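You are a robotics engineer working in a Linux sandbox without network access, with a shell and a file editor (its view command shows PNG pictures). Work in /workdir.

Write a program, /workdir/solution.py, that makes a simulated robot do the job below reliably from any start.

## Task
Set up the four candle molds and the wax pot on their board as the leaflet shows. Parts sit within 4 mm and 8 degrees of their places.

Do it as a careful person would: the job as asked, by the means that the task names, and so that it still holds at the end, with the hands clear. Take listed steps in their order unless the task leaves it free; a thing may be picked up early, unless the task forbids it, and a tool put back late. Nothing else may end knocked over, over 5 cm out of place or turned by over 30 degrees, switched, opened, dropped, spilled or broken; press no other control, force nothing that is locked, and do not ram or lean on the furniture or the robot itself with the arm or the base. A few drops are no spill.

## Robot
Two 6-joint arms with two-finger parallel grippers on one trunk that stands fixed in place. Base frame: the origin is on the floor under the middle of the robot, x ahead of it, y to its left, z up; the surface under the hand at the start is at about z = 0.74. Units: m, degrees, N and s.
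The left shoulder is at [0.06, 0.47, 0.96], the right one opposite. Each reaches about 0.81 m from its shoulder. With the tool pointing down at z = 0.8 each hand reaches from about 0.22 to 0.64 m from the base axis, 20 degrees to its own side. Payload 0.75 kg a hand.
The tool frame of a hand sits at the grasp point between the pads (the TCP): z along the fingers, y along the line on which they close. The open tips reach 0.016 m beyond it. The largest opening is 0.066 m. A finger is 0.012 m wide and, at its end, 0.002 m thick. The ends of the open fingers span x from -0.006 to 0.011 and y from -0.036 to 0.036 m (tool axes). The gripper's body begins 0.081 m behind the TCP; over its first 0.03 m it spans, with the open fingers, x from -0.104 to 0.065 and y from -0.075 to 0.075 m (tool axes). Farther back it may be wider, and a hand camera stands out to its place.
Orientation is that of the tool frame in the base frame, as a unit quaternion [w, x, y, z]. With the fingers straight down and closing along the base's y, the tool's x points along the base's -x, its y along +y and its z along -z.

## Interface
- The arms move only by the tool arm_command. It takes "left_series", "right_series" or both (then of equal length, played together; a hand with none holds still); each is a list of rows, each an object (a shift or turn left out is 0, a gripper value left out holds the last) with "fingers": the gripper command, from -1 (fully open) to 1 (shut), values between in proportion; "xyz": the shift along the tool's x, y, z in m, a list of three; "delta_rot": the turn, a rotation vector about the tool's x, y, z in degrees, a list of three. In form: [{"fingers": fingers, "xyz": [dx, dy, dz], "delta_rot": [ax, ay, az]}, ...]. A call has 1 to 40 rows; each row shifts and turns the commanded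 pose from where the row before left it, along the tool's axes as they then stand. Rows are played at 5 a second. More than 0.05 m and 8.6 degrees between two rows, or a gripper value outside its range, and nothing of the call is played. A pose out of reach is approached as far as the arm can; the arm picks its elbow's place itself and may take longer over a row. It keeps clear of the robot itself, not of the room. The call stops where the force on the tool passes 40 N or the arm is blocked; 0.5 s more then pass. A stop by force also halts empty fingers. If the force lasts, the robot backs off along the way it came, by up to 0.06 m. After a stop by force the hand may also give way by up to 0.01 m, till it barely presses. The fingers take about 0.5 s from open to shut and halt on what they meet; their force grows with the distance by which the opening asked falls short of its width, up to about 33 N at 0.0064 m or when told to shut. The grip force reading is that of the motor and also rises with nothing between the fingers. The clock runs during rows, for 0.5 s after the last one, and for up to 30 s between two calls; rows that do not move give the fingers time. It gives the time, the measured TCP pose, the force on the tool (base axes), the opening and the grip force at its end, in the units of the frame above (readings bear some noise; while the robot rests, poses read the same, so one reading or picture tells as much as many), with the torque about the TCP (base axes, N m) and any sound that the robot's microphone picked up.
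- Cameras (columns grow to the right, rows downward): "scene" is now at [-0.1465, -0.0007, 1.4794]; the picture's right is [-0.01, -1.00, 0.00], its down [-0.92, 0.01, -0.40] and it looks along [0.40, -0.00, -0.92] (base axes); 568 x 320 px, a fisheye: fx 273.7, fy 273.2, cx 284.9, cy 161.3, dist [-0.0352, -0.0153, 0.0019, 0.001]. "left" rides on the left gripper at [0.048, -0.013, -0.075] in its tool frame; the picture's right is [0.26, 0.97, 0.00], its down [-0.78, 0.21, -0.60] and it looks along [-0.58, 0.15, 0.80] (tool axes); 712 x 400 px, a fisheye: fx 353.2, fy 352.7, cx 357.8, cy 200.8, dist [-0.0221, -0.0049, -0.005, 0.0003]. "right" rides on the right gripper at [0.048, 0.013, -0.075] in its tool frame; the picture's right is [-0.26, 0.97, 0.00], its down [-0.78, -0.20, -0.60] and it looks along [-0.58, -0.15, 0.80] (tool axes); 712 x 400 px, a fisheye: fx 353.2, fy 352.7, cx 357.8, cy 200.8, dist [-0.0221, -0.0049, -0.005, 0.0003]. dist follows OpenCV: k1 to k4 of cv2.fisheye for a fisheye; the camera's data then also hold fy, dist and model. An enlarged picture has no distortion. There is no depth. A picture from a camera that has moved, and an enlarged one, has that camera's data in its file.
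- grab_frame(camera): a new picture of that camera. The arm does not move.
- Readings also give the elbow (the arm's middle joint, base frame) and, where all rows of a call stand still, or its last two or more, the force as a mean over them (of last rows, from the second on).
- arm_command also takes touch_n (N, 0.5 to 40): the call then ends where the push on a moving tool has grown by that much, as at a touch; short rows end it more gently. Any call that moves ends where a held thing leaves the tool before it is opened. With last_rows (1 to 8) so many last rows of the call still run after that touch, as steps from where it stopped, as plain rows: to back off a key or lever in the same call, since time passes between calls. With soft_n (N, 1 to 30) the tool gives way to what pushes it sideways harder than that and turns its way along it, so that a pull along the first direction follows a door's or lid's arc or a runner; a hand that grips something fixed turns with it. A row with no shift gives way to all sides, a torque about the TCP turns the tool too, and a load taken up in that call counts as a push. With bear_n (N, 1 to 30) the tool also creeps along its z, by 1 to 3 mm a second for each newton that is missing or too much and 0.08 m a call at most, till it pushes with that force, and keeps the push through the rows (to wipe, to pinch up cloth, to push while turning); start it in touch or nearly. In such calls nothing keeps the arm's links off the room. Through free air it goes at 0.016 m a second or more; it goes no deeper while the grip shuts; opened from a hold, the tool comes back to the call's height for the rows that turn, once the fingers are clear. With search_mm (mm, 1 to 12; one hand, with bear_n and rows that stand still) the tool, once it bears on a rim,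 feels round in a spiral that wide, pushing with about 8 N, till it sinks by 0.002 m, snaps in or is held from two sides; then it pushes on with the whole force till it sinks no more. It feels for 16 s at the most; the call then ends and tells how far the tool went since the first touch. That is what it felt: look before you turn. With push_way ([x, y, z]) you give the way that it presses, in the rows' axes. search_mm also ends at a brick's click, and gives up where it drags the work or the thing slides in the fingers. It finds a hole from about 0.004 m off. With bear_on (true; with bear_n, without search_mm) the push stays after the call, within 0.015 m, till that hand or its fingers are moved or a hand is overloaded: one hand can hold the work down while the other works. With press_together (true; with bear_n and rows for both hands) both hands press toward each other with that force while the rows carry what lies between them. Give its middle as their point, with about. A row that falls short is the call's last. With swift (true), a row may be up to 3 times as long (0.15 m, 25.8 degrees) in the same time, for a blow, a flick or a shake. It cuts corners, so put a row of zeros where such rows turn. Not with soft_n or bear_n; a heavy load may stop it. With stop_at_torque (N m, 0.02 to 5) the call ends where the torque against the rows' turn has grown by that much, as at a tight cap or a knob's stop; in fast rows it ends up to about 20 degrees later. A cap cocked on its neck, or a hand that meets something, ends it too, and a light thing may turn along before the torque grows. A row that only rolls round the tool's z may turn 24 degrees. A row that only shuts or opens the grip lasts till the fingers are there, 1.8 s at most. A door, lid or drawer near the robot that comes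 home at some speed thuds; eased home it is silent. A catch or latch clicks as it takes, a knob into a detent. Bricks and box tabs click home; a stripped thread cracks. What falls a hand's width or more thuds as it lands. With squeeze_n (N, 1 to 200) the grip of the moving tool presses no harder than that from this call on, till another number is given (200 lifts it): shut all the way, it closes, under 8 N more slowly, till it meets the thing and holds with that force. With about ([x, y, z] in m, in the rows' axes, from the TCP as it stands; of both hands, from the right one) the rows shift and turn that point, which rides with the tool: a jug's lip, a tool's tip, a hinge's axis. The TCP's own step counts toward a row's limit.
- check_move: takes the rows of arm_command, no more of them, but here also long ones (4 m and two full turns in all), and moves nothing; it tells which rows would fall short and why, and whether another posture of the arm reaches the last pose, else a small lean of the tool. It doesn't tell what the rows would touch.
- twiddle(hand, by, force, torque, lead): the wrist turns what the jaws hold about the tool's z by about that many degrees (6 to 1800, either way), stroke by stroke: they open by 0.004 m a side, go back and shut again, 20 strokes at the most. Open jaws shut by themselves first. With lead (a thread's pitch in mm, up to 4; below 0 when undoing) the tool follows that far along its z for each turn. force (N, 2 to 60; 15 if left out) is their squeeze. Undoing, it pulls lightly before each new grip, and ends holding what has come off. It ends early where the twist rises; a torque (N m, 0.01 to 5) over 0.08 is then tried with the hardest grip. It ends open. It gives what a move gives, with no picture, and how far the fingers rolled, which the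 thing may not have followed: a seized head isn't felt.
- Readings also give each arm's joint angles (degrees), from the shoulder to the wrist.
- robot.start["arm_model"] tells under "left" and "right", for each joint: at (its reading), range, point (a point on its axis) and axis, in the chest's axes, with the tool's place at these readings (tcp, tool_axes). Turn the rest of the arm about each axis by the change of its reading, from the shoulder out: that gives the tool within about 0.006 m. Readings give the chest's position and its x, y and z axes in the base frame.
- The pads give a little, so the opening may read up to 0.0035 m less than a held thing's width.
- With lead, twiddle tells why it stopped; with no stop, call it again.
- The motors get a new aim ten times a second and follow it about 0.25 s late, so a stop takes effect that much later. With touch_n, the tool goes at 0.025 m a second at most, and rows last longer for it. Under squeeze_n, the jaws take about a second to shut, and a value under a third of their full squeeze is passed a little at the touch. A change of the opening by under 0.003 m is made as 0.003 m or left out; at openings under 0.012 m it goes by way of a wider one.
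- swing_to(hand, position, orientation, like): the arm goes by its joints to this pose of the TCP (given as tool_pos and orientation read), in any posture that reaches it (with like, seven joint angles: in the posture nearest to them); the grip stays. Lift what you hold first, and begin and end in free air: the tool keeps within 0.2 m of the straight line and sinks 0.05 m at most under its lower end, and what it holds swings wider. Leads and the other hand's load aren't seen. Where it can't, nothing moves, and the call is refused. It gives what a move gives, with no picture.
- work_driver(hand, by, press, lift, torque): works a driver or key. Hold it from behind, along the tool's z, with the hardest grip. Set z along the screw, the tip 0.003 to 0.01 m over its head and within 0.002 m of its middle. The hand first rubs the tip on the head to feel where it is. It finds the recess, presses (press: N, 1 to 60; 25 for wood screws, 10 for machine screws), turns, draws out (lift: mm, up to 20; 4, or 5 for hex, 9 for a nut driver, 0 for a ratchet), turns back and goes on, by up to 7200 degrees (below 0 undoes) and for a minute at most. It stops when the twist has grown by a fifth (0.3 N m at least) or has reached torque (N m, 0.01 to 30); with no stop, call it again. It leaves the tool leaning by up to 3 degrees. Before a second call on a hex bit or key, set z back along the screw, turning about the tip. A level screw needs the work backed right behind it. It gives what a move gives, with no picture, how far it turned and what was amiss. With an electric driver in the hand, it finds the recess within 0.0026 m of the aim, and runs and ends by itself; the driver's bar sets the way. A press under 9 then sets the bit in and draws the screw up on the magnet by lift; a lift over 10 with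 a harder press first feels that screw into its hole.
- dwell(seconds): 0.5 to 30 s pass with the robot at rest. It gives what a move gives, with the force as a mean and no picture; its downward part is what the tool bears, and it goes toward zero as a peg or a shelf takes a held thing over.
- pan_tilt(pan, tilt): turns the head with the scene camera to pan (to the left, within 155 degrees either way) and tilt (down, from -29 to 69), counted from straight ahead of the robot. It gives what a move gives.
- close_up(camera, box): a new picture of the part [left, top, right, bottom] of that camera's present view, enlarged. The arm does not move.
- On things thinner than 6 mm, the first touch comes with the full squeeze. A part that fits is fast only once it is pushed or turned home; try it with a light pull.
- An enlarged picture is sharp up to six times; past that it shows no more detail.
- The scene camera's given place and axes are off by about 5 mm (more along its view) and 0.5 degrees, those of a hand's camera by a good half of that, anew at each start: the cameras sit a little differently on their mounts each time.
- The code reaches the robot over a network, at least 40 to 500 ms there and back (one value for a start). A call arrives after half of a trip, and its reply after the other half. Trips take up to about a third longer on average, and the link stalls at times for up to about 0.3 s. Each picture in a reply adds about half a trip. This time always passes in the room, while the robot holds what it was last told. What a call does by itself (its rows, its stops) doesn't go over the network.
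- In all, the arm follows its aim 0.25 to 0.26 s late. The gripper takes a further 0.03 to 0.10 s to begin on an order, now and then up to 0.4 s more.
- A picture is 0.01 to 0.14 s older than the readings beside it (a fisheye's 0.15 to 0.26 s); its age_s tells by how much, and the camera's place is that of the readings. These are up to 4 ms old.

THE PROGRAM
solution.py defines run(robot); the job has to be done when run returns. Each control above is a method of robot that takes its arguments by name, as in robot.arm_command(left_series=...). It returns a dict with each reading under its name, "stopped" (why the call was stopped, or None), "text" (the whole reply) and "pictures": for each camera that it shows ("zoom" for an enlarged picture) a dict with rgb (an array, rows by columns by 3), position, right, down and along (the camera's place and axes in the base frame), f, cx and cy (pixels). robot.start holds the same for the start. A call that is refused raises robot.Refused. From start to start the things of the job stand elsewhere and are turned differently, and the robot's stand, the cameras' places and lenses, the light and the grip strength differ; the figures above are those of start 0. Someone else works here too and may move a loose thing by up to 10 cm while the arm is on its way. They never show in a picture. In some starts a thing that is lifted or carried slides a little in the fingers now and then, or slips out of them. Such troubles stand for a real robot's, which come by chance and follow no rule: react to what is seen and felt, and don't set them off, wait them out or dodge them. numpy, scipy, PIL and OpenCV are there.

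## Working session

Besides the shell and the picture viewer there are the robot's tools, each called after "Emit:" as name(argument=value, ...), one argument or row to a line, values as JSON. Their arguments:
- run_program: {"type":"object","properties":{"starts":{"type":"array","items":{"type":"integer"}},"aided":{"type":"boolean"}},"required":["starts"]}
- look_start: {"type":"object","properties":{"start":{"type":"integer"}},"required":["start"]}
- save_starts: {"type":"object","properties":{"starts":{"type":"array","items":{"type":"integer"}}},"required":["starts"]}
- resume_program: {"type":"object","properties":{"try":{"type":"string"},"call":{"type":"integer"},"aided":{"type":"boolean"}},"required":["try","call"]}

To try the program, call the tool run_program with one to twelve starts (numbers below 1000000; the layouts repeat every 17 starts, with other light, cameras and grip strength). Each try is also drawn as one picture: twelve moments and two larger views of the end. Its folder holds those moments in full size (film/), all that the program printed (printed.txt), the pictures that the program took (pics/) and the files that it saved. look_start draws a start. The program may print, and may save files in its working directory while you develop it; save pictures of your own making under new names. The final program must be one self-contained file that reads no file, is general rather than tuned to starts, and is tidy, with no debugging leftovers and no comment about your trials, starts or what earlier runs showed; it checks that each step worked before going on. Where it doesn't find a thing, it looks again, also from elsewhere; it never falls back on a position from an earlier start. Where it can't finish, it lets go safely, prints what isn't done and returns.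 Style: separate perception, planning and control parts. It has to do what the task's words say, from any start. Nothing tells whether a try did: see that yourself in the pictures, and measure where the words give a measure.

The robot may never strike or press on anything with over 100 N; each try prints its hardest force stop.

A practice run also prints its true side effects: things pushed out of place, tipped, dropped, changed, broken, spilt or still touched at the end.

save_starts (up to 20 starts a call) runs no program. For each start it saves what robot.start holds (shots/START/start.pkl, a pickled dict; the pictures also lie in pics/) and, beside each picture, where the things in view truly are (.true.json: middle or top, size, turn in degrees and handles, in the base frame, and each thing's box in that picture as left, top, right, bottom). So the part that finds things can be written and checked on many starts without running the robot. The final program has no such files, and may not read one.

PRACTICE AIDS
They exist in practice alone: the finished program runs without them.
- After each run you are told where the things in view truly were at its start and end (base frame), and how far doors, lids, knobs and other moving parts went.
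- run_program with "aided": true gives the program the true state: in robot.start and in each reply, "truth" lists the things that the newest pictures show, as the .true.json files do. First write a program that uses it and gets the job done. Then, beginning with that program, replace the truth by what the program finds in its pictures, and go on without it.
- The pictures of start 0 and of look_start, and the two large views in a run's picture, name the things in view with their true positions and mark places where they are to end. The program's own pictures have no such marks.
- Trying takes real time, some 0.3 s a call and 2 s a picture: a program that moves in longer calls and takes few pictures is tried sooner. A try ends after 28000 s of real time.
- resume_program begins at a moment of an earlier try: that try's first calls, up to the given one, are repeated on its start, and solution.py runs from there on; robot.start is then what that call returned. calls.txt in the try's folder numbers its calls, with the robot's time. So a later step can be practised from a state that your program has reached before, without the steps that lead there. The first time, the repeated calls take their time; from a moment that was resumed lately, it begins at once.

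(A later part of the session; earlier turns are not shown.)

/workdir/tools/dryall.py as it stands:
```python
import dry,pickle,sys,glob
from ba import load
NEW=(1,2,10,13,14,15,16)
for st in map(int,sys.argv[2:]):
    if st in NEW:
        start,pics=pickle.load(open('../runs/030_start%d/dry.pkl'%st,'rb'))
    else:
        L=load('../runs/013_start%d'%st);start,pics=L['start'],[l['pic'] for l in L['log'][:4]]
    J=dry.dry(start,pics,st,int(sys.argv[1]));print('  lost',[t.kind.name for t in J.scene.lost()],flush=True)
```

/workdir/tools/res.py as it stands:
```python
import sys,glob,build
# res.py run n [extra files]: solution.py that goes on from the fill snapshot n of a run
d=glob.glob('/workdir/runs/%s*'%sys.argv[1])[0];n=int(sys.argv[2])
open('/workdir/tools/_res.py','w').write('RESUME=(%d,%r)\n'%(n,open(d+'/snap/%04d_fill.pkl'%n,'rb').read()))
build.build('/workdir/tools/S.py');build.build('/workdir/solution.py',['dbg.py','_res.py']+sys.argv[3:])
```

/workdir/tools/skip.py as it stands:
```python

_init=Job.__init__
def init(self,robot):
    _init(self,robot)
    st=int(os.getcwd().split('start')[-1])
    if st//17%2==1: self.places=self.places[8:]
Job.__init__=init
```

View /workdir/view/a.png

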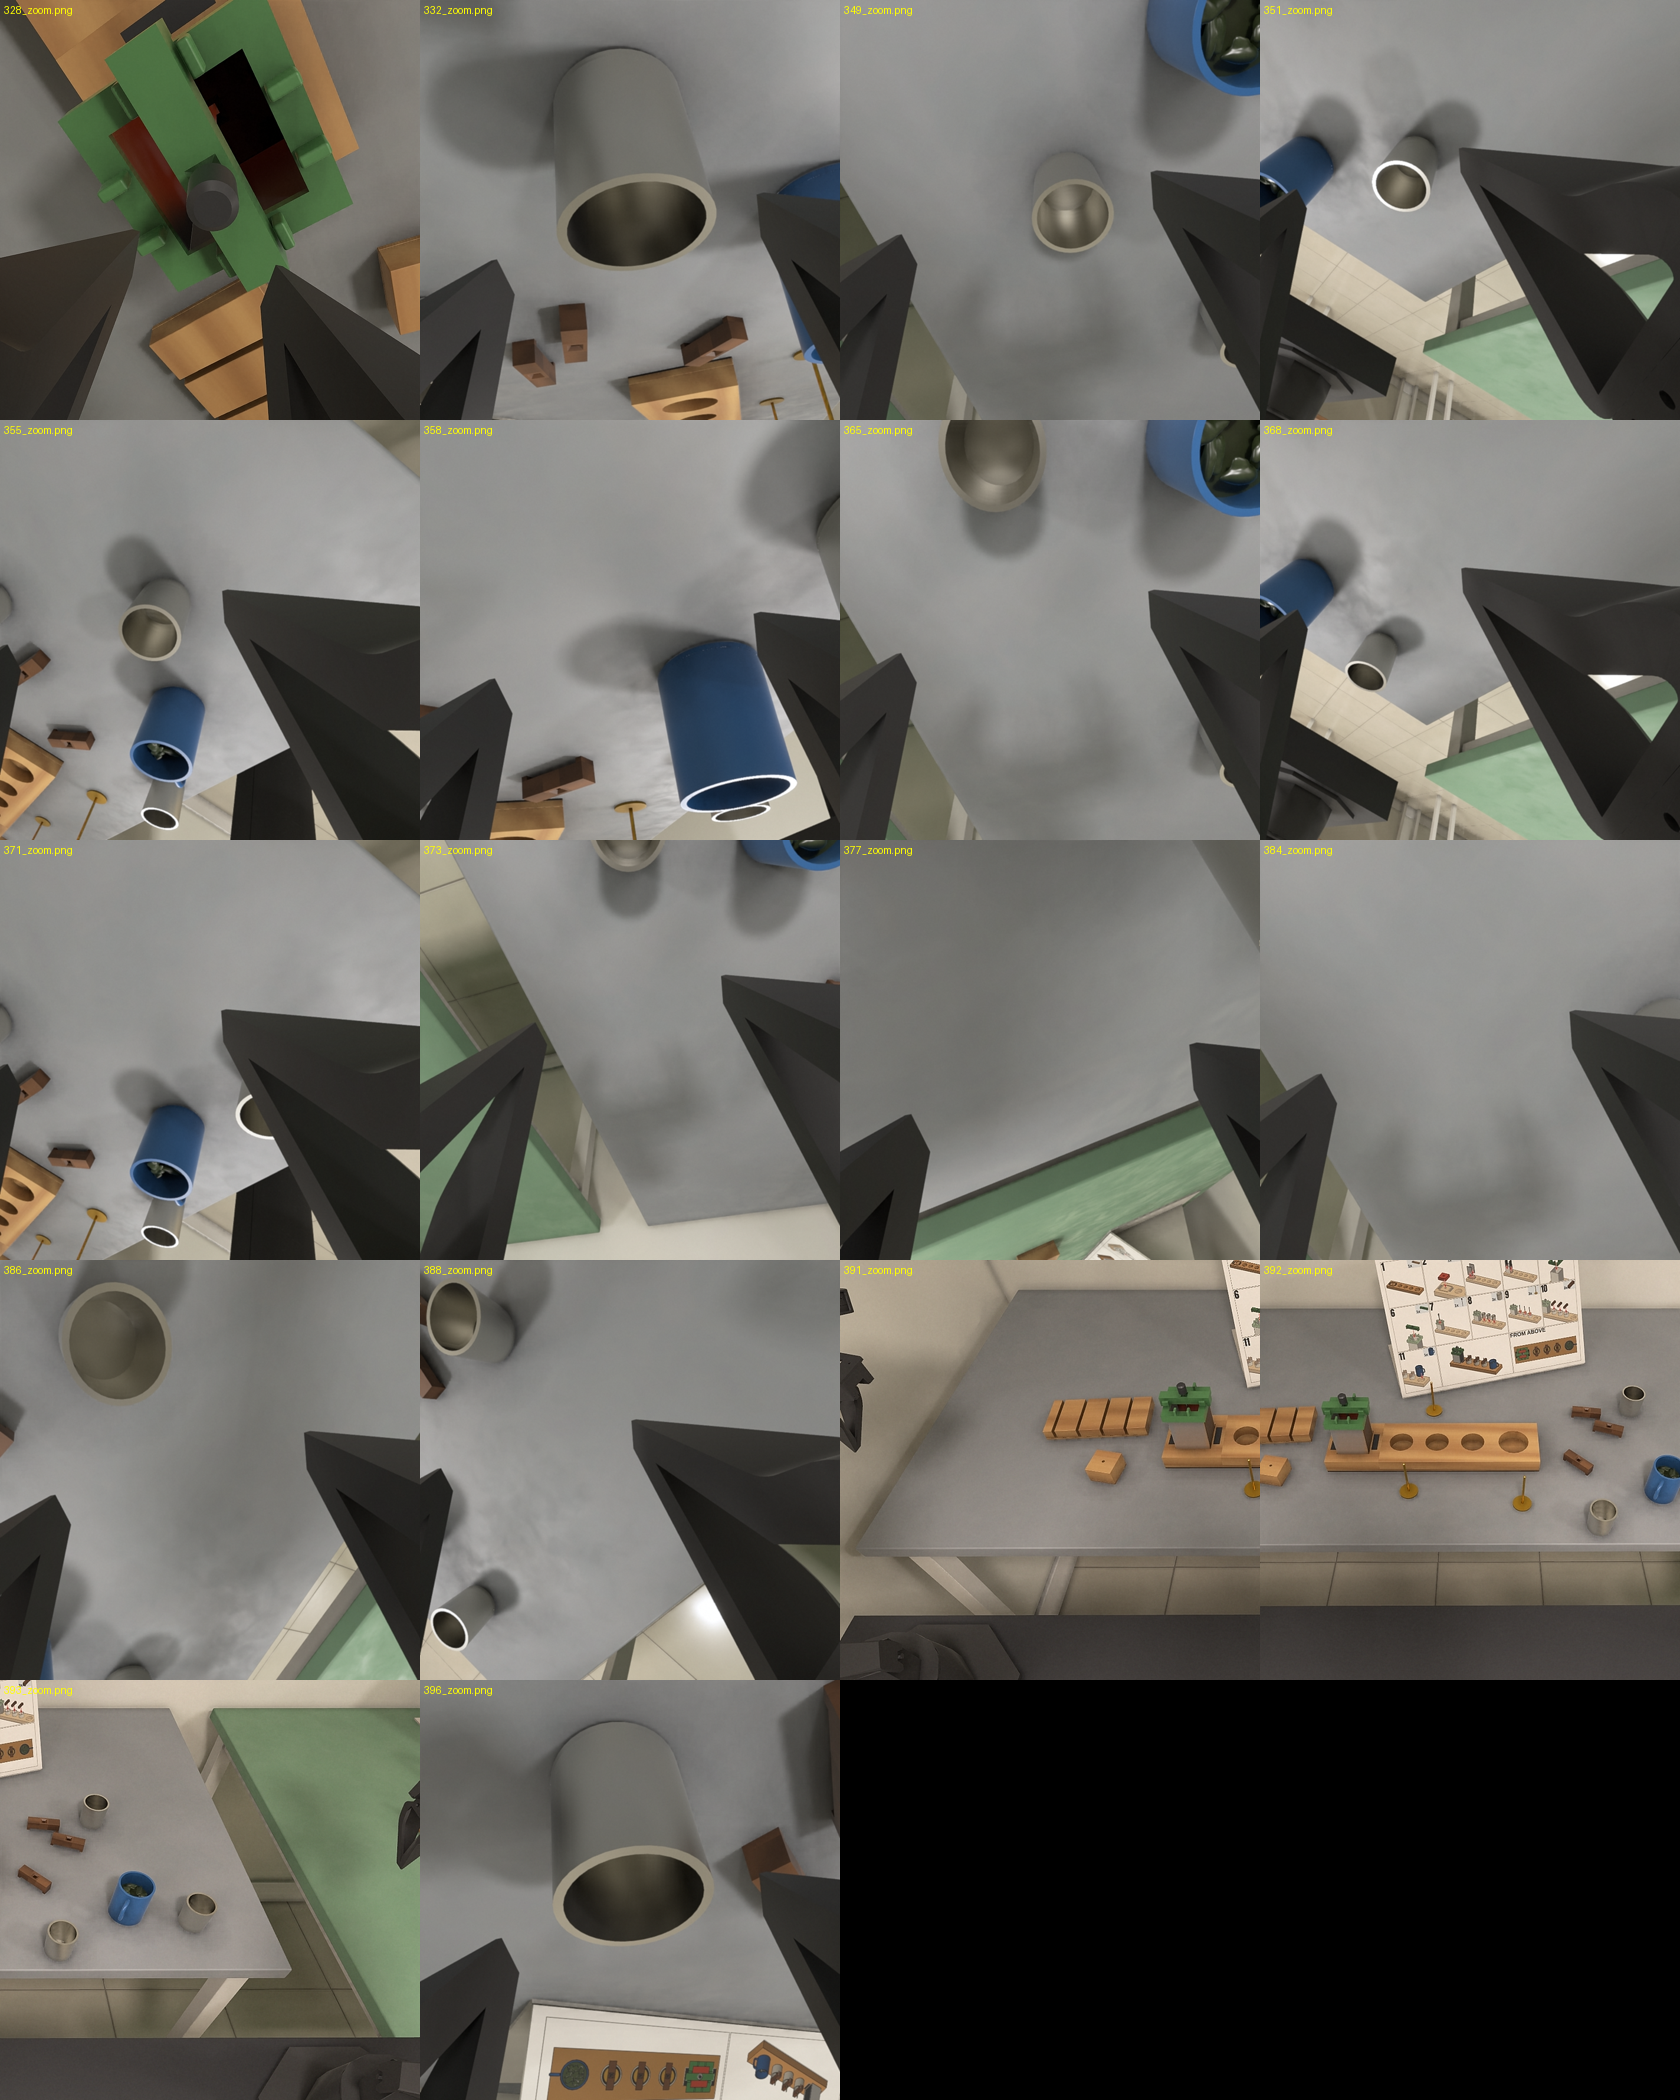

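```bash
cd /workdir; cat src/30_view.py
```

```text
# ======================================================================================================================
# Perception: pictures, and fitting models to them
# ======================================================================================================================

FAINT = 3.0 ** 2
CLEARLY_BETTER = 0.12


class View:
    """An enlarged picture, which has no distortion."""

    def __init__(self, picture, camera, gains):
        self.camera = camera
        self.rgb = cv2.GaussianBlur(picture["rgb"] * gains, (0, 0), 0.9)
        self.size = np.array(self.rgb.shape[1::-1])
        self.focal, self.centre = float(picture["f"]), np.array([picture["cx"], picture["cy"]], np.float32)
        self.masks, self.fields = {}, {}

    def project(self, points):
        return points[..., :2] / np.maximum(points[..., 2:], 1e-4) * self.focal + self.centre

    def normals(self, points, tangents):
        """Unit normals in the picture of edges that are given in the camera's frame."""
        along = tangents[..., :2] * points[..., 2:] - points[..., :2] * tangents[..., 2:]
        return unit(np.stack([along[..., 1], -along[..., 0]], axis=-1))

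    def contains(self, points, border=4):
        pixels = self.project(points)
        return (points[..., 2] > 0.01) & ((pixels > border) & (pixels < self.size - 1 - border)).all(axis=-1)

    @cached_property
    def hsv(self):
        return cv2.split(cv2.cvtColor(self.rgb / tint_of(self.rgb, 0.8) / 255, cv2.COLOR_RGB2HSV))

    def mask(self, colour):
        """Which pixels have one of the COLOURS."""
        if colour not in self.masks:
            (hue, saturation, value), (first, last, palest) = self.hsv, COLOURS[colour]
            matches = ((hue - first) % 360 <= last - first) & (saturation >= palest) & (value > 0.06)
            self.masks[colour] = matches.astype(np.uint8)
        return self.masks[colour]

    def near(self, colour):
        """1 on and just beside pixels of the colour, else 0."""
        if colour is None:
            return np.ones(self.rgb.shape[:2], np.float32)
        return cv2.dilate(self.mask(colour), np.ones((7, 7), np.uint8)).astype(np.float32)

    def edge_field(self, colour, blur):
        """Edge directions as doubled angles, weighted by contrast and blurred; at half the picture's size."""
        blur = max(0.6, round(blur) / 2)
        if (colour, blur) not in self.fields:
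            small = cv2.resize(self.rgb, None, fx=0.5, fy=0.5, interpolation=cv2.INTER_AREA)
            dx, dy = (cv2.Sobel(small, cv2.CV_32F, *order) / 8 for order in ((1, 0), (0, 1)))
            xx, yy, xy = (dx * dx).sum(axis=2), (dy * dy).sum(axis=2), (dx * dy).sum(axis=2)
            weight = self.near(colour)[::2, ::2] / (xx + yy + FAINT + 12 * np.median(xx + yy)) * max(1.0, blur)
            directions = np.dstack([xx - yy, 2 * xy]) * weight[..., None]
            self.fields = {(colour, blur): cv2.GaussianBlur(directions, (0, 0), blur)}
        return self.fields[colour, blur]

    def agreement(self, points, tangents, poses, colour, blur):
        """How well the picture's edges agree with a thing's, for each of many poses of it."""
        every, edge_field, scores = len(points) // 150 + 1, self.edge_field(colour, blur), []
        points, tangents = (np.c_[array, np.full(len(array), last)][::every].T.astype(np.float32)
                            for array, last in ((points, 1), (tangents, 0)))
        lens = np.c_[np.diag([self.focal / 2, self.focal / 2, 0])[:, :2], np.r_[(self.centre - 0.5) / 2, 1]]
        projection = lens @ inverse(self.camera.pose)[:3]
        for chunk in np.array_split(poses, len(poses) // 300 + 1):
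            rows = np.ascontiguousarray((projection @ chunk).transpose(1, 0, 2), np.float32).reshape(-1, 4)
            (x, y, depth), (dx, dy, dz) = ((rows @ array).reshape(3, len(chunk), -1) for array in (points, tangents))
            depth = np.maximum(depth, 1e-4)
            x, y = x / depth, y / depth
            dx, dy = dx - x * dz, dy - y * dz
            found = cv2.remap(edge_field, x, y, cv2.INTER_LINEAR)
            xx, yy = dx * dx, dy * dy
            matches = (found[..., 0] * (yy - xx) - found[..., 1] * 2 * dx * dy) / (xx + yy + 1e-6)
            scores.append(np.clip(matches, -0.2, 0.8).mean(axis=1))
        return np.concatenate(scores)

    def edges_across(self, pixels, normals, reach, colour):
        """Offsets and weights of the strongest edges on lines of the given reach through the pixels."""
        offsets = np.arange(-reach - 2, reach + 3)
        lines = pixels[:, None] + offsets[None, :, None] * normals[:, None]
        sideways = (normals[:, ::-1] * (1, -1))[:, None]
        profile = np.mean([sample(self.rgb, lines + k * sideways) for k in (-2.5, 0, 2.5)], axis=0)
        slope = np.linalg.norm(profile[:, 2:] - profile[:, :-2], axis=2) / 2
        before, here, after = slope[:, :-2], slope[:, 1:-1], slope[:, 2:]
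        strength = np.where((here > before) & (here >= after) & (here > 1.3), here, 0)
        strength = strength * sample(self.near(colour), lines[:, 2:-2])
        exact = offsets[2:-2] + np.clip(0.5 * (before - after) / np.minimum(before - 2 * here + after, -1e-6), -1, 1)
        best = np.argsort(-strength, axis=1)[:, :5]
        strength = np.take_along_axis(strength, best, axis=1)
        return np.take_along_axis(exact, best, axis=1), strength / (strength + 4.0)


def camera_pose(picture):
    return pose(picture["position"], rotation_with([picture["right"], picture["down"], picture["along"]]))


def sample(image, pixels):
    return cv2.remap(image, pixels.astype(np.float32), None, cv2.INTER_LINEAR, borderMode=cv2.BORDER_REPLICATE)


def tint_of(rgb, greyness):
    """The colour cast of a picture, from the pixels whose weakest channel has at least that share of the strongest."""
    pixels = rgb[::4, ::4].reshape(-1, 3).astype(np.float32)
    low, high = pixels.min(axis=1), pixels.max(axis=1)
    grey = pixels[(low > np.maximum(greyness * high, 40)) & (high < 250)]
    return np.median(grey / grey.mean(axis=1, keepdims=True), axis=0) if len(grey) > 200 else np.ones(3, np.float32)


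class Lens:
    """The fisheye of one camera, and the gains that even out its colours, from a wide and mostly grey picture."""

    def __init__(self, picture):
        self.matrix = np.array([[picture["f"], 0, picture["cx"]], [0, picture["fy"], picture["cy"]], [0, 0, 1]], float)
        self.distortion, self.size = np.array(picture["dist"], float), np.array(picture["rgb"].shape[1::-1])
        gain = np.clip(110 / np.percentile(picture["rgb"] + 1.0, 75), 1, 4)
        self.gains = (gain / tint_of(gain * picture["rgb"], 0)).astype(np.float32)

    def project(self, points):
        flat = points[:, :2] / np.maximum(points[:, 2:], 0.01)
        return cv2.fisheye.distortPoints(flat[None], self.matrix, self.distortion)[0]

    def contains(self, points):
        pixels = self.project(points)
        return ((pixels > 5) & (pixels < self.size - 5)).all(axis=1)

    def box_round(self, points, margin):
        """A square within the picture round points in the camera's frame, with a margin in pixels."""
        pixels = np.clip(self.project(points), 0, self.size)
        side = int(np.clip(np.ptp(pixels, axis=0).max() + 2 * margin, self.size[0] / 5, self.size[1]))
        left, top = np.clip((pixels.min(axis=0) + pixels.max(axis=0) - side) / 2, 0, self.size - side).astype(int)
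        return [int(left), int(top), int(left) + side, int(top) + side]


class Body:
    """A camera or a thing. If it has a base, it keeps its local pose on that as the base moves."""

    def __init__(self, local, shape=None, base=None):
        self.local, self.shape, self.base = local, shape, base

    @property
    def pose(self):
        return self.base.pose @ self.local if self.base else self.local

    @pose.setter
    def pose(self, where):
        self.local = inverse(self.base.pose) @ where if self.base else where

    def put_on(self, base):
        where, self.base = self.pose, base
        self.pose = where


class Doubt:
    """How far a body may be from its present pose: standard deviations along and about the axes of a pivot."""

    def __init__(self, body, pivot, deviations):
        self.hinge, self.pivot, self.deviations = inverse(body.pose) @ pivot, pivot, deviations

    def rows(self, body):
        """Weighted equations that draw the body back to where it was."""
        return (step_transfer(self.hinge) / self.deviations[:, None],
                step_between(body.pose @ self.hinge, self.pivot) / self.deviations)


def sliding(thing, shift, turn, tilt=0.05):
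    """The doubt about a thing that may have slid by millimetres, and turned or tilted by degrees, where it stands."""
    return Doubt(thing, pose(thing.pose[:3, 3]), spread((shift, shift, 0.2), (tilt, tilt, turn)))


class Sighting:
    """The edges of one thing in one picture."""

    def __init__(self, view, thing, blockers=()):
        self.view, self.camera, self.thing, self.blockers = view, view.camera, thing, blockers
        self.pick_edges()

    def relative(self):
        return inverse(self.camera.pose) @ self.thing.pose

    def pick_edges(self, most=420):
        """Takes the model's edge points that should be visible, spread evenly over their length in the picture."""
        relative = self.relative()
        points, tangents = self.thing.shape.edges(inverse(relative)[:3, 3])
        seen = carry(relative, points)
        lengths = np.linalg.norm(np.cross(seen, tangents @ relative[:3, :3].T), axis=1) / (seen ** 2).sum(axis=1)
        keep = np.flatnonzero(self.view.contains(seen))
        for other in self.blockers:
            if other is not self.thing and len(keep):
                into_other = inverse(other.pose)
                there = carry(into_other @ self.thing.pose, points[keep])
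                keep = keep[~other.shape.hides(carry(into_other, self.camera.pose[:3, 3]), there, 0.6 * MM)]
        self.in_sight = lengths[keep].sum() / (lengths.sum() + 1e-9)
        if len(keep):
            spacing = max(np.percentile(lengths[keep], 70), lengths[keep].sum() / most)
            keep = keep[np.diff(np.cumsum(lengths[keep]) // spacing, prepend=-1) > 0]
        self.points, self.tangents = points[keep], tangents[keep]

    def scale(self):
        """Pixels to the metre at the thing."""
        return self.view.focal / np.median(carry(self.relative(), self.points)[:, 2])

    def find(self, pivot, *plays):
        """Moves the thing, within its play along and about the pivot's axes, to where it is seen; gives the support.

        Each further play is a wider one, which counts only if it explains the picture clearly better.
        """
        start, best = self.thing.pose, (-1.0, None)
        for play in plays:
            if best[0] + CLEARLY_BETTER < 1:
                self.thing.pose = start
                doubt = Doubt(self.thing, pivot, play / 2.5 + spread(0.05, 0.02))
                self.pick_edges()
                self.thing.pose = sweep([self], pivot, play) @ start
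                fit([self], {self.thing: doubt})
                if (support := self.support()) > best[0] + CLEARLY_BETTER:
                    best = support, self.thing.pose
        support, self.thing.pose = best
        return support

    def follow(self, pivot, play):
        """Moves the thing within its play to where it is seen, unless too little of it shows."""
        before = self.thing.local
        if self.find(pivot, play) < 0.4:
            self.thing.local = before

    def agreement(self, poses, blur):
        return self.view.agreement(self.points, self.tangents, poses, self.thing.shape.colour, blur)

    def measure(self, reach):
        """Looks for edges within reach (in pixels) of where the model's edges fall."""
        relative = self.relative()
        seen = carry(relative, self.points)
        self.pixels = self.view.project(seen)
        self.normals = self.view.normals(seen, self.tangents @ relative[:3, :3].T)
        self.offsets, self.weights = self.view.edges_across(self.pixels, self.normals, reach, self.thing.shape.colour)

    def misfit(self, tolerance):
        """For each model point the way to its likeliest edge, in pixels, and how far that match is trusted."""
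        moved = ((self.view.project(carry(self.relative(), self.points)) - self.pixels) * self.normals).sum(axis=1)
        gaps = self.offsets - moved[:, None]
        trust = self.weights / (1 + (gaps / tolerance) ** 2) ** 2
        best = trust.argmax(axis=1)[:, None]
        return np.take_along_axis(gaps, best, axis=1)[:, 0], np.take_along_axis(trust, best, axis=1)[:, 0]

    def slopes(self):
        """How the edges move, in pixels, with a step of the camera and with a step of the thing."""
        relative = self.relative()
        seen = carry(relative, self.points)
        pull = np.c_[self.normals, -(self.normals * seen[:, :2]).sum(axis=1) / seen[:, 2]] * self.view.focal
        pull /= seen[:, 2:]
        local = pull @ relative[:3, :3]
        return -np.c_[pull, np.cross(seen, pull)], np.c_[local, np.cross(self.points, local)]

    def share_on_edges(self):
        if len(self.points) < 12:
            return 0.0
        self.measure(4)
        limit = max(1.2, 0.3 * MM * self.scale())
        return float(((np.abs(self.offsets) < limit) & (self.weights > 0.3)).any(axis=1).mean())

    def support(self):
        """The share of the model's visible edge points that lie on an edge of the picture."""
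        self.pick_edges()
        return self.share_on_edges()

    def traces(self, reach):
        """Place and direction of the edges in the picture, so scaled that 15 degrees count as much as the reach."""
        relative = self.relative()
        seen = carry(relative, self.points)
        x, y = self.view.normals(seen, self.tangents @ relative[:3, :3].T).T
        return np.c_[self.view.project(seen), 2 * reach * (x * x - y * y), 4 * reach * x * y]

    def merit(self, expected=False):
        """How surely the thing is there, from 0 to 1, going by the edges that no known thing would explain as well.

        It counts against it if those are only a part of its edges, unless it is expected there.
        """
        self.pick_edges()
        if len(self.points) < 12:
            return 0.0
        reach, others = 3 * MM * self.scale(), [other for other in self.blockers if other is not self.thing]
        known = np.vstack([np.zeros((1, 4)), *(Sighting(self.view, other, others).traces(reach) for other in others)])
        own = KDTree(known).query(self.traces(reach))[0] > reach
        self.points, self.tangents = self.points[own], self.tangents[own]
        support, weight = self.share_on_edges(), 1 if expected else (1 + self.in_sight * own.mean()) / 2
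        return weight * (support + self.agreement(self.thing.pose[None], 1)[0]) / 2 if support else 0.0


def sweep(sightings, pivot, play, finest=0.5 * MM, tries=8000):
    """The motion of a thing, within its play along and about the pivot's axes, that best matches its sightings.

    A coarse grid of motions is tried, then ever finer ones round the best few; a small motion wins a tie.
    """
    sightings = [sighting for sighting in sightings if len(sighting.points) >= 12]
    if not sightings:
        return np.eye(4)
    at_pivot = inverse(pivot) @ sightings[0].thing.pose
    points = carry(at_pivot, sightings[0].points)
    levers = np.r_[1, 1, 1, [np.linalg.norm(np.delete(points, axis, axis=1), axis=1).mean() + MM for axis in range(3)]]
    stride = finest
    while np.prod(2 * np.round(play * levers / stride) + 1) > tries:
        stride *= 1.1
    steps = grid(play, stride / levers)
    while True:
        poses = pivot @ poses_of(steps) @ at_pivot
        scores = np.mean([sighting.agreement(poses, stride * sighting.scale()) for sighting in sightings], axis=0)
        scores -= 0.03 * ((steps / (play + 1e-9)) ** 2).sum(axis=1)
        if stride <= finest:
            return poses[scores.argmax()] @ inverse(sightings[0].thing.pose)
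        best = peaks(steps * levers / stride, scores, 1.5, 14)
        stride *= 0.6
        steps = (steps[best, None] + grid(np.minimum(play, stride / levers), stride / levers)).reshape(-1, 6)


def fit(sightings, doubts, reaches=(1 * MM, 0.6 * MM, 0.35 * MM)):
    """Moves the doubted bodies so that the models' edges meet those in the pictures; gives each one's covariance."""
    place = {body: slice(6 * i, 6 * i + 6) for i, body in enumerate(doubts)}
    for reach in reaches:
        for sighting in sightings:
            sighting.pick_edges()
        pixels = {sighting: max(1.5, reach * sighting.scale()) for sighting in sightings if len(sighting.points) >= 6}
        for sighting in pixels:
            sighting.measure(int(1.5 * pixels[sighting]) + 2)
        for tightness in (1.0, 0.8, 0.65, 0.5):
            rows, gaps = [], []
            for body, doubt in doubts.items():
                rows.append(np.zeros((6, 6 * len(doubts))))
                rows[-1][:, place[body]], gap = doubt.rows(body)
                gaps.append(gap)
            for sighting in pixels:
                gap, trust = sighting.misfit(max(1.0, tightness * pixels[sighting]))
                weight = np.sqrt(trust * min(1.0, 60 / len(gap))) / max(1.5, 0.4 * MM * sighting.scale())
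                rows.append(np.zeros((len(gap), 6 * len(doubts))))
                gaps.append(gap * weight)
                for body, slope in zip((sighting.camera, sighting.thing), sighting.slopes()):
                    if body in place:
                        rows[-1][:, place[body]] = slope * weight[:, None]
            rows = np.vstack(rows)
            covariance = np.linalg.inv(rows.T @ rows)
            step = covariance @ rows.T @ np.concatenate(gaps)
            for body in doubts:
                body.pose = nudged(body.pose, step[place[body]])
    return {body: covariance[place[body], place[body]] for body in doubts}


def step_transfer(relative):
    """Turns a small step of a frame into the step of another frame that rides on it at the relative pose."""
    back = relative[:3, :3].T
    lever = np.cross(relative[:3, 3], np.eye(3))
    return np.block([[back, back @ lever], [np.zeros((3, 3)), back]])


def grid(ranges, strides):
    """All points on a grid within the ranges on both sides of zero."""
    axes = [np.arange(-count, count + 1) * stride for count, stride in zip(np.round(ranges / strides), strides)]
    return np.stack(np.meshgrid(*axes, indexing="ij"), axis=-1).reshape(-1, len(axes))


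def poses_of(steps):
    poses = np.tile(np.eye(4), (len(steps), 1, 1))
    poses[:, :3, :3], poses[:, :3, 3] = Rotation.from_rotvec(steps[:, 3:]).as_matrix(), steps[:, :3]
    return poses


def peaks(points, scores, radius, count):
    """The indices of the points with the best scores, no two of them within the radius."""
    order, best = np.argsort(-scores)[:5000], []
    while len(order) and len(best) < count:
        best.append(order[0])
        order = order[np.linalg.norm(points[order] - points[order[0]], axis=1) > radius]
    return best
```

```bash
cd /workdir; cat src/20_shape.py; cat tools/rp.py tools/t65.py tools/t75.py
```

```text
# ======================================================================================================================
# Models of the things (their measures are in millimetres)
# ======================================================================================================================


class Shape:
    """The edges that a camera can see on a thing, and the solids that make it up."""

    def __init__(self, colour=None, spacing=1.5):
        self.colour, self.spacing = colour, spacing
        self.points, self.tangents = np.zeros((0, 3)), np.zeros((0, 3))
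        self.rounds, self.solids = np.zeros((0, 8)), []

    def samples(self, points, tangents):
        self.points = np.vstack([self.points, points * MM])
        self.tangents = np.vstack([self.tangents, unit(np.broadcast_to(tangents, points.shape))])
        return self

    def line(self, start, end):
        start, end = np.array(start, float), np.array(end, float)
        length = np.linalg.norm(end - start)
        inset = min(0.25, 1.2 / length)
        fractions = np.linspace(inset, 1 - inset, max(3, round(length / self.spacing)))
        return self.samples(start + fractions[:, None] * (end - start), end - start)

    def loop(self, corners):
        for start, end in zip(corners, np.roll(corners, -1, axis=0)):
            self.line(start, end)
        return self

    def rectangle(self, half_x, half_y, z, x=0.0, y=0.0):
        return self.loop([(x + i * half_x, y + j * half_y, z) for i, j in QUADRANTS])

    def circle(self, radius, z, x=0.0):
        angles = np.linspace(0, 2 * np.pi, max(16, round(2 * np.pi * radius / self.spacing)), endpoint=False)
        cos, sin, zero = np.cos(angles), np.sin(angles), 0 * angles
        return self.samples(np.c_[x + radius * cos, radius * sin, zero + z], np.c_[-sin, cos, zero])

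    def solid(self, corners):
        self.solids.append(Convex(np.array(corners, float) * MM))
        return self

    def block(self, half_x, half_y, low, high, x=0.0, y=0.0):
        return self.solid([(x + i * half_x, y + j * half_y, z) for i, j in QUADRANTS for z in (low, high)])

    def uprights(self, half_x, half_y, low, high, x=0.0, y=0.0):
        for i, j in QUADRANTS:
            self.line((x + i * half_x, y + j * half_y, low), (x + i * half_x, y + j * half_y, high))
        return self

    def box(self, half_x, half_y, low, high, x=0.0, y=0.0):
        self.rectangle(half_x, half_y, low, x, y).rectangle(half_x, half_y, high, x, y)
        return self.uprights(half_x, half_y, low, high, x, y).block(half_x, half_y, low, high, x, y)

    def bevelled_box(self, half_x, half_y, height, bevel):
        corners, halves = [], np.array([half_x, half_y, height / 2])
        for axis, side in itertools.product(range(3), (-1, 1)):
            signs = np.insert(np.array(QUADRANTS), axis, side, axis=1)
            corners.append(signs * (halves - bevel * (np.arange(3) != axis)) + (0, 0, height / 2))
            self.loop(corners[-1])
        return self.solid(np.vstack(corners))

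    def rod(self, start, end, radius, end_radius=None):
        """A round solid, whose two outline edges depend on where it is seen from."""
        start, end, end_radius = np.array(start, float), np.array(end, float), end_radius or radius
        length, axis = np.linalg.norm(end - start), unit(end - start)
        flare = (end_radius - radius) / length
        for way in np.arange(1.5, length - 1.4, self.spacing):
            section = np.r_[(start + way * axis) * MM, axis, (radius + way * flare) * MM, flare]
            self.rounds = np.vstack([self.rounds, section])
        across = np.linalg.svd(axis[None])[2][1:]
        angles = np.linspace(0, 2 * np.pi, 24 if radius > 5 else 8, endpoint=False)
        ring = np.c_[np.cos(angles), np.sin(angles)] @ across
        return self.solid(np.vstack([start + radius * ring, end + end_radius * ring]))

    def cylinder(self, radius, low, high, top_radius=None):
        self.circle(radius, low).circle(top_radius or radius, high)
        return self.rod((0, 0, low), (0, 0, high), radius, top_radius)

    def edges(self, eye, most=10 ** 4):
        """Points and tangents of the edges that the thing doesn't hide itself from an eye in its frame."""
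        centres, axes, radii, flares = np.split(self.rounds, (3, 6, 7), axis=1)
        along = ((eye - centres) * axes).sum(axis=1, keepdims=True)
        out = eye - centres - along * axes
        cos = np.clip((radii + flares * along) / (np.linalg.norm(out, axis=1, keepdims=True) + 1e-9), -1, 1)
        points, tangents, sideways = [self.points], [self.tangents], np.abs(cos[:, 0]) < 0.95
        for side in (-1, 1):
            radial = cos * unit(out) + side * np.sqrt(1 - cos ** 2) * np.cross(axes, unit(out))
            points.append((centres + radii * radial)[sideways])
            tangents.append(unit(axes + flares * radial)[sideways])
        every = sum(map(len, points)) // most + 1
        points, tangents = np.vstack(points)[::every], np.vstack(tangents)[::every]
        seen = ~self.hides(eye, points, -0.15 * MM)
        return points[seen], tangents[seen]

    def hides(self, eye, points, margin):
        hidden = np.zeros(len(points), bool)
        for solid in self.solids:
            hidden |= solid.hides(eye, points, margin)
        return hidden

    def distance(self, points):
        return np.min([solid.distance(points) for solid in self.solids], axis=0)

    @cached_property
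    def corners(self):
        return np.vstack([solid.corners for solid in self.solids])

    @cached_property
    def size(self):
        return np.ptp(self.corners, axis=0)

    @cached_property
    def middle(self):
        return (self.corners.min(axis=0) + self.corners.max(axis=0)) / 2

    @cached_property
    def skin(self):
        """Points all over the surface, some millimetres apart."""
        stride = np.clip(self.size.max() / 20, 3 * MM, 10 * MM)
        points = [self.corners, self.points]
        for face in np.vstack([solid.faces for solid in self.solids]):
            count = int(np.linalg.norm(face - np.roll(face, 1, axis=0), axis=1).max() / stride) + 1
            i, j = np.tril_indices(count + 1)
            points.append(np.c_[count - i, i - j, j] @ face / count)
        points = np.vstack(points)
        return points[np.unique((points / stride).round(), axis=0, return_index=True)[1]]


QUADRANTS = ((1, 1), (-1, 1), (-1, -1), (1, -1))
import sys,glob,pickle,json,os,types
sys.path.insert(0,'/workdir/tools')
import build;build.build('/workdir/tools/SD.py',['/workdir/tools/dbg.py'])
from SD import *
import SD
from lg import sheet
class Run:
    Refused=RuntimeError
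    def __init__(s,name):
        s.d=glob.glob('/workdir/runs/%s*'%name)[0];s.log=pickle.load(open(s.d+'/calls.pkl','rb'))
        s.pics=sorted(glob.glob(s.d+'/pics/*_zoom.png'));s.zi={};k=0
        for i,(n,a,e) in enumerate(s.log):
            if n=='close_up': s.zi[i]=k;k+=1
        s.i=0
    def reply(s,i):
        n,a,e=s.log[i];e=dict(e);e['pictures']={c:dict(p) for c,p in e['pictures'].items()}
        for c,p in e['pictures'].items():
            p['rgb']=(cv2.imdecode(p['png'],1) if p.get('png') is not None else cv2.imread(s.pics[s.zi[i]] if c=='zoom' else s.d+'/pics/000_%s.png'%c))[:,:,::-1].copy()
        return e
    def __getattr__(s,name):
        if name.startswith('_') or name=='start': raise AttributeError(name)
        def f(**a):
            assert s.log[s.i][0]==name,(s.i,s.log[s.i][0],name);s.i+=1;return s.reply(s.i-1)
        return f
    def state(s,n):
        f=glob.glob(s.d+'/snap/%04d_*.pkl'%n);f=[x for x in f if 'fill' not in x][0]
        J,a,k=thaw(open(f,'rb').read(),s);s.i=n-1;DBG.job=J;DBG.n=n-1;DBG.out=sys.stdout;DBG.snap=False
        for c,l in J.eyes.lenses.items():
            if not hasattr(l,'gains'): l.gains=Lens({'f':1,'fy':1,'cx':0,'cy':0,'dist':[0]*4,'rgb':cv2.imread(s.d+'/pics/000_%s.png'%c)[:,:,::-1]}).gains
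        for m,_,e in s.log[:n]:
            if e.get('truth'):
                DBG.last=e['truth'];true_board()
        return J,os.path.basename(f)[5:-4],a,k
    def redo(s,n):
        J,name,a,k=s.state(n);os.chdir('/workdir/tools')
        try: getattr(J.eyes,name)(*a,**k)
        except Trouble as e: print('   trouble',e)
        return J
from rp import *
from builtins import print
import time
for f in sorted(sum((glob.glob('/workdir/runs/%s*/snap/*_fallen.pkl'%p) for p in sys.argv[1].split(',')),[])):
    name=f.split('/')[3];n=int(os.path.basename(f)[:4])
    if sys.argv[2:] and str(n) not in sys.argv[2:]: continue
    R=Run(name);J,part,cams=thaw(open(f,'rb').read(),R);DBG.job=J
    if part.kind is BRIDGE and not sys.argv[2:]: continue
    for m,_,e in R.log[:n]:
        if e.get('truth'): DBG.last=e['truth'];true_board()
    idx=[i for i in range(n) if R.log[i][0]=='close_up'][-len(cams):]
    views=[View(R.reply(i)['pictures']['zoom'],c,J.eyes.lenses['left' if c.pose[1,3]>0 else 'right'].gains) for i,(c,b) in zip(idx,cams)];t=time.time()
    allr=[]
    def mx(a,**k):
        if isinstance(a,list) and a and isinstance(a[0],tuple) and 'key' in k: allr.extend(a)
        return max(a,**k)
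    SD.max=lambda *a,**k: mx(a[0],**k) if len(a)==1 else max(*a,**k)
    merit,found=search_fallen(list(zip(views,[b for c,b in cams])),part,J.scene.things());th=Thing(part.kind,found);nb=len(part.berths)
    other=[m for m,p in allr if np.linalg.norm(Thing(part.kind,p).middle()-th.middle())>0.008]
    print(name,n,part.kind.name,'%.2f'%merit,'2nd %.2f'%max(other,default=0),'berths',[round(float(m),2) for m,p in allr[len(allr)-nb:]],'lean %.0f'%(lean_of(found)/DEG),vs_truth(th),'%.0fs'%(time.time()-t),flush=True)
from rp import *
from builtins import print
R=Run(sys.argv[1]);f=R.d+'/snap/%04d_fill.pkl'%int(sys.argv[2])
J=thaw(open(f,'rb').read(),R);DBG.job=J;DBG.out=sys.stdout
place=J.planner.next_place(J.places);print(place.kind.name,J.scene.seat(place)[:3,3])
for part in J.planner.parts_for(place,J.places)[:1]:
    kind=part.kind;cloud=J.scene.cloud(without=part);print(part.pose[:3,3],yaw_of(part.pose)/DEG)
    for grips in ([g for g in kind.grips if abs(g.width-0.0187)>1e-5],kind.grips):
        t=time.time()
        takes=[Stances(arm,kind,grips,part.pose,LIFT,cloud) for arm in J.arms]
        blind=[blind_cost(kind,g) for g in grips]
        puts=[Stances(arm,kind,grips,J.scene.seat(place),max(place.gates)+HOVER,cloud,blind,kind.cants) for arm in J.arms]
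        c,a,b=same_grip(takes,puts);print(len(grips),c,a and (sdesc(a),sdesc(b),a.grip.cost),'%.1fs'%(time.time()-t))
        for s in takes+puts: print('  ',s.arm.side,np.isfinite(s.bounds).sum(),[(sdesc(x),x.grip.cost) for x in s.all()[:2]])
        c,p=J.planner.by_table(kind,takes,puts,cloud);print('  table',c,p and sdesc(p.take))
```

```bash
cd /workdir; cp -r src src_bak_1800; grep -n "handled\|LEAST_MERIT\|find_lost\|\.survey\|\.scan\|search(" src/*.py tools/dbg.py tools/drop.py tools/skip.py tools/dryall.py tools/res.py; sed -n 120,220p tools/dbg.py; cat tools/ed.py
```

```text
src/31_search.py:16:        self.kind, self.lost, self.handled, self.fell_from = kind, lost, False, None
src/31_search.py:92:def search(views, kind, count, known, area=WHOLE_TABLE, tips=(0,)):
src/32_eyes.py:9:LEAST_MERIT = 0.44
src/32_eyes.py:85:                return self.find_lost(views)
src/32_eyes.py:91:        self.find_lost([self.hand_view(arm, square_round(spot, 0.15), 0)[0]])
src/32_eyes.py:95:        for found in search(views[1:2], BOARD, 1, []):
src/32_eyes.py:102:        board.lost = sightings[1].merit() < LEAST_MERIT
src/32_eyes.py:110:    def find_lost(self, views):
src/32_eyes.py:111:        """Looks for lost things on the table: for one that was handled, near where it was and also lying over."""
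src/32_eyes.py:115:            where = (lost[0].pose[:2, 3] + [[-0.2], [0.2]], kind.tips) if lost[0].handled else ()
src/32_eyes.py:116:            for thing, (found, merit) in zip(lost, search(views, kind, len(lost), scene.things(), *where).items()):
src/32_eyes.py:117:                if merit > LEAST_MERIT:
src/32_eyes.py:126:        if merit > LEAST_MERIT:
src/50_plan.py:160:        That is one in a hand, else one handled before, else the one as far left among them as the place among its like.
src/50_plan.py:166:                or sorted(parts, key=lambda part: (not part.handled, abs(parts.index(part) - rank))))
src/70_job.py:99:            self.eyes.survey()
src/70_job.py:131:                self.eyes.scan(arm, spot)
src/70_job.py:226:        arm, part.pose, part.handled = stance.arm, stance.where, True
tools/dbg.py:153:    if merit>LEAST_MERIT:
                    elif th not in before: continue
                    elif th.kind in (BOARD,RACK,BLOCK):
                        c=carry(inverse(before[th]),arm.pose[:3,3])*(1,1,0)
                        txt.append('%s%.2f/%d'%(th.kind.name[0],s.support(),len(s.points))+mm(carry(th.pose,c)-carry(before[th],c)))
                    elif th is arm.load:
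                        d=step_between(hold,th.local)
                        txt+=['L%.2f/%d'%(s.support(),len(s.points)),'dh'+mm(d[:3])+dg(d[3:]),'@'+inb(th.pose),vs_truth(th)]
                    else: txt+=['| %s %.2f/%d'%(th.kind.name[:6],s.support(),len(s.points)),'@'+inb(th.pose),vs_truth(th)]
                if name=='calibrate':
                    d=step_between(tool,arm.pose); txt.append('dT'+mm(d[:3])+'%.1f'%(np.linalg.norm(d[3:])/DEG))
                tr(name.upper(),arm.side[0],*txt,'%.1fs'%dt,'' if res is None else res)
            for i,v in enumerate(dict.fromkeys(s.view for s in ss)):
                os.makedirs('ov',exist_ok=True)
                cv2.imwrite('ov/%04d_%s.jpg'%(n0+1+i,name),overlay([s for s in ss if s.view is v and (s.thing in sc.all or not isinstance(s.thing,Thing))] or ss[:1])[:,:,::-1],[1,92])
    setattr(Eyes,name,g)
for _n in ('survey','scan','find_mount','calibrate','find_part','check_load','find_load','watch','find_seated'): wrap_eye(_n)
def wrap(cls,name,pre=None,post=None):
    f=getattr(cls,name)
    def g(self,*a,**k):
        if pre: tr(name,pre(self,*a,**k))
        n0=DBG.n; DBG.depth+=bool(pre)
        try: r=f(self,*a,**k)
        finally: DBG.depth-=bool(pre)
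        if post:
            m=post(self,r,DBG.n-n0,*a,**k)
            if m is not None: tr(name,m)
        return r
    setattr(cls,name,g)
_ff=Eyes.find_fallen
def ff(self,part,looks):
    os.makedirs('snap',exist_ok=True);os.makedirs('ov',exist_ok=True);t0=time.process_time()
    open('snap/%04d_fallen.pkl'%DBG.n,'wb').write(freeze((DBG.job,part,[(v.camera,b) for v,b in looks])))
    merit,found=search_fallen(looks,part,self.scene.things());t=Thing(part.kind,found)
    if merit>LEAST_MERIT:
        part.pose,part.lost=found,False
        if part.kind is POT: turn_handle(looks,part);t.pose=part.pose
    tr('FALLEN',part.kind.name,'%.2f'%merit,'moved',mm(found[:3,3]-part.fell_from[:3,3]),'lean %.0f'%(lean_of(found)/DEG),vs_truth(t),'%.1fs'%(time.process_time()-t0))
    cv2.imwrite('ov/%04d_fallen.jpg'%DBG.n,np.hstack([overlay([Sighting(v,t,b)]) for v,b in looks])[:,:,::-1])
Eyes.find_fallen=ff
def sdesc(st):
    T=st.tool();q=st.arm.calibration.solve(T)/DEG
    return '%s lean%.0f c%.1f w%.0f q%s'%(st.arm.side[0],np.arccos(np.clip(-T[2,2],-1,1))/DEG,st.cost,st.grip.width*1e3,q.round().astype(int))
def frc(arm): return 'F'+str(np.array(arm.link.readings[arm.side+'_wrist_force']).round(0).astype(int))
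def _fill(s,place,n):
    if DBG.snap:
        os.makedirs('snap',exist_ok=True); open('snap/%04d_fill.pkl'%DBG.n,'wb').write(freeze(DBG.job))
    return '%s %s'%(place.kind.name,mm(place.seat[:3,3]))
wrap(Job,'fill',_fill); wrap(Job,'pass_gate',lambda s,arm,seat,gates,gate:mm(gate)); wrap(Job,'recover',lambda s,*a:'')
wrap(Job,'take',lambda s,st,p:sdesc(st)); wrap(Job,'insert',lambda s,arm,seat,g:sdesc(Stance(arm,arm.grip,s.scene.board.pose@seat,0))); wrap(Job,'set_down',lambda s,arm,w:sdesc(Stance(arm,arm.grip,w,0))); wrap(Job,'hand_over',lambda s,a,b:sdesc(a)+' -> '+sdesc(b))
wrap(Job,'lower',None,lambda s,r,n,arm,goal,h:'n%d to %.1f off%s @%s %s %s'%(n,h*1e3,mm(arm.load.pose[:3,3]-goal[:3,3]),inb(arm.load.pose),frc(arm),vs_truth(arm.load) if 0 else ''))
wrap(Arm,'settle',None,lambda s,r,n,tool,point,tol,free=1:'n%d off%s %.1f %s'%(n,mm(carry(s.pose,point)-carry(tool,point)),apart(s.pose,tool)[1]/DEG,frc(s)))
wrap(Arm,'set_fingers',None,lambda s,r,n,o:'%.1f -> %.1f g%.1f %s'%(o*1e3,s.width()*1e3,s.link.readings[s.side+'_gripper_force'],frc(s)) if n else None)
_print=print
def print(*a):
    _print(*a)
    if DBG.out: tr('PRINT',*a)
def run(robot):
    DBG.out=open('trace.txt','w'); t0=time.process_time()
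    try:
        if RESUME:
            DBG.job=thaw(RESUME[1],robot); DBG.n=RESUME[0]; DBG.job.link.readings.update(robot.start); DBG.job.run()
        else:
            DBG.job=Job(robot); DBG.last=robot.start.get('truth') or []; DBG.job.run()
    except BaseException as e:
        tr(traceback.format_exc()); print('EXC',repr(e))
    finally:
        print('placed',len(DBG.job.scene.placed),'calls',DBG.n,'t',DBG.job.link.readings.get('t'),'cpu',round(time.process_time()-t0))
        pickle.dump(DBG.log,open('calls.pkl','wb'))
RESUME=None
def sub(p,a,b,new):
    p='/workdir/'+p;s=open(p).read();i=s.index(a);j=s.index(b,i) if b else len(s);open(p,'w').write(s[:i]+new+s[j:])
def rep(p,a,b,n=1):
    p='/workdir/'+p;s=open(p).read();assert s.count(a)==n or n==0 and a in s,(a,s.count(a));open(p,'w').write(s.replace(a,b))
V,SE,EY,PL,CO,JO,KI,MO,SH,GE,KN=['src/%s.py'%n for n in '30_view 31_search 32_eyes 50_plan 60_control 70_job 22_kinds 21_models 20_shape 10_geometry 40_kin'.split()];DB='tools/dbg.py'
```

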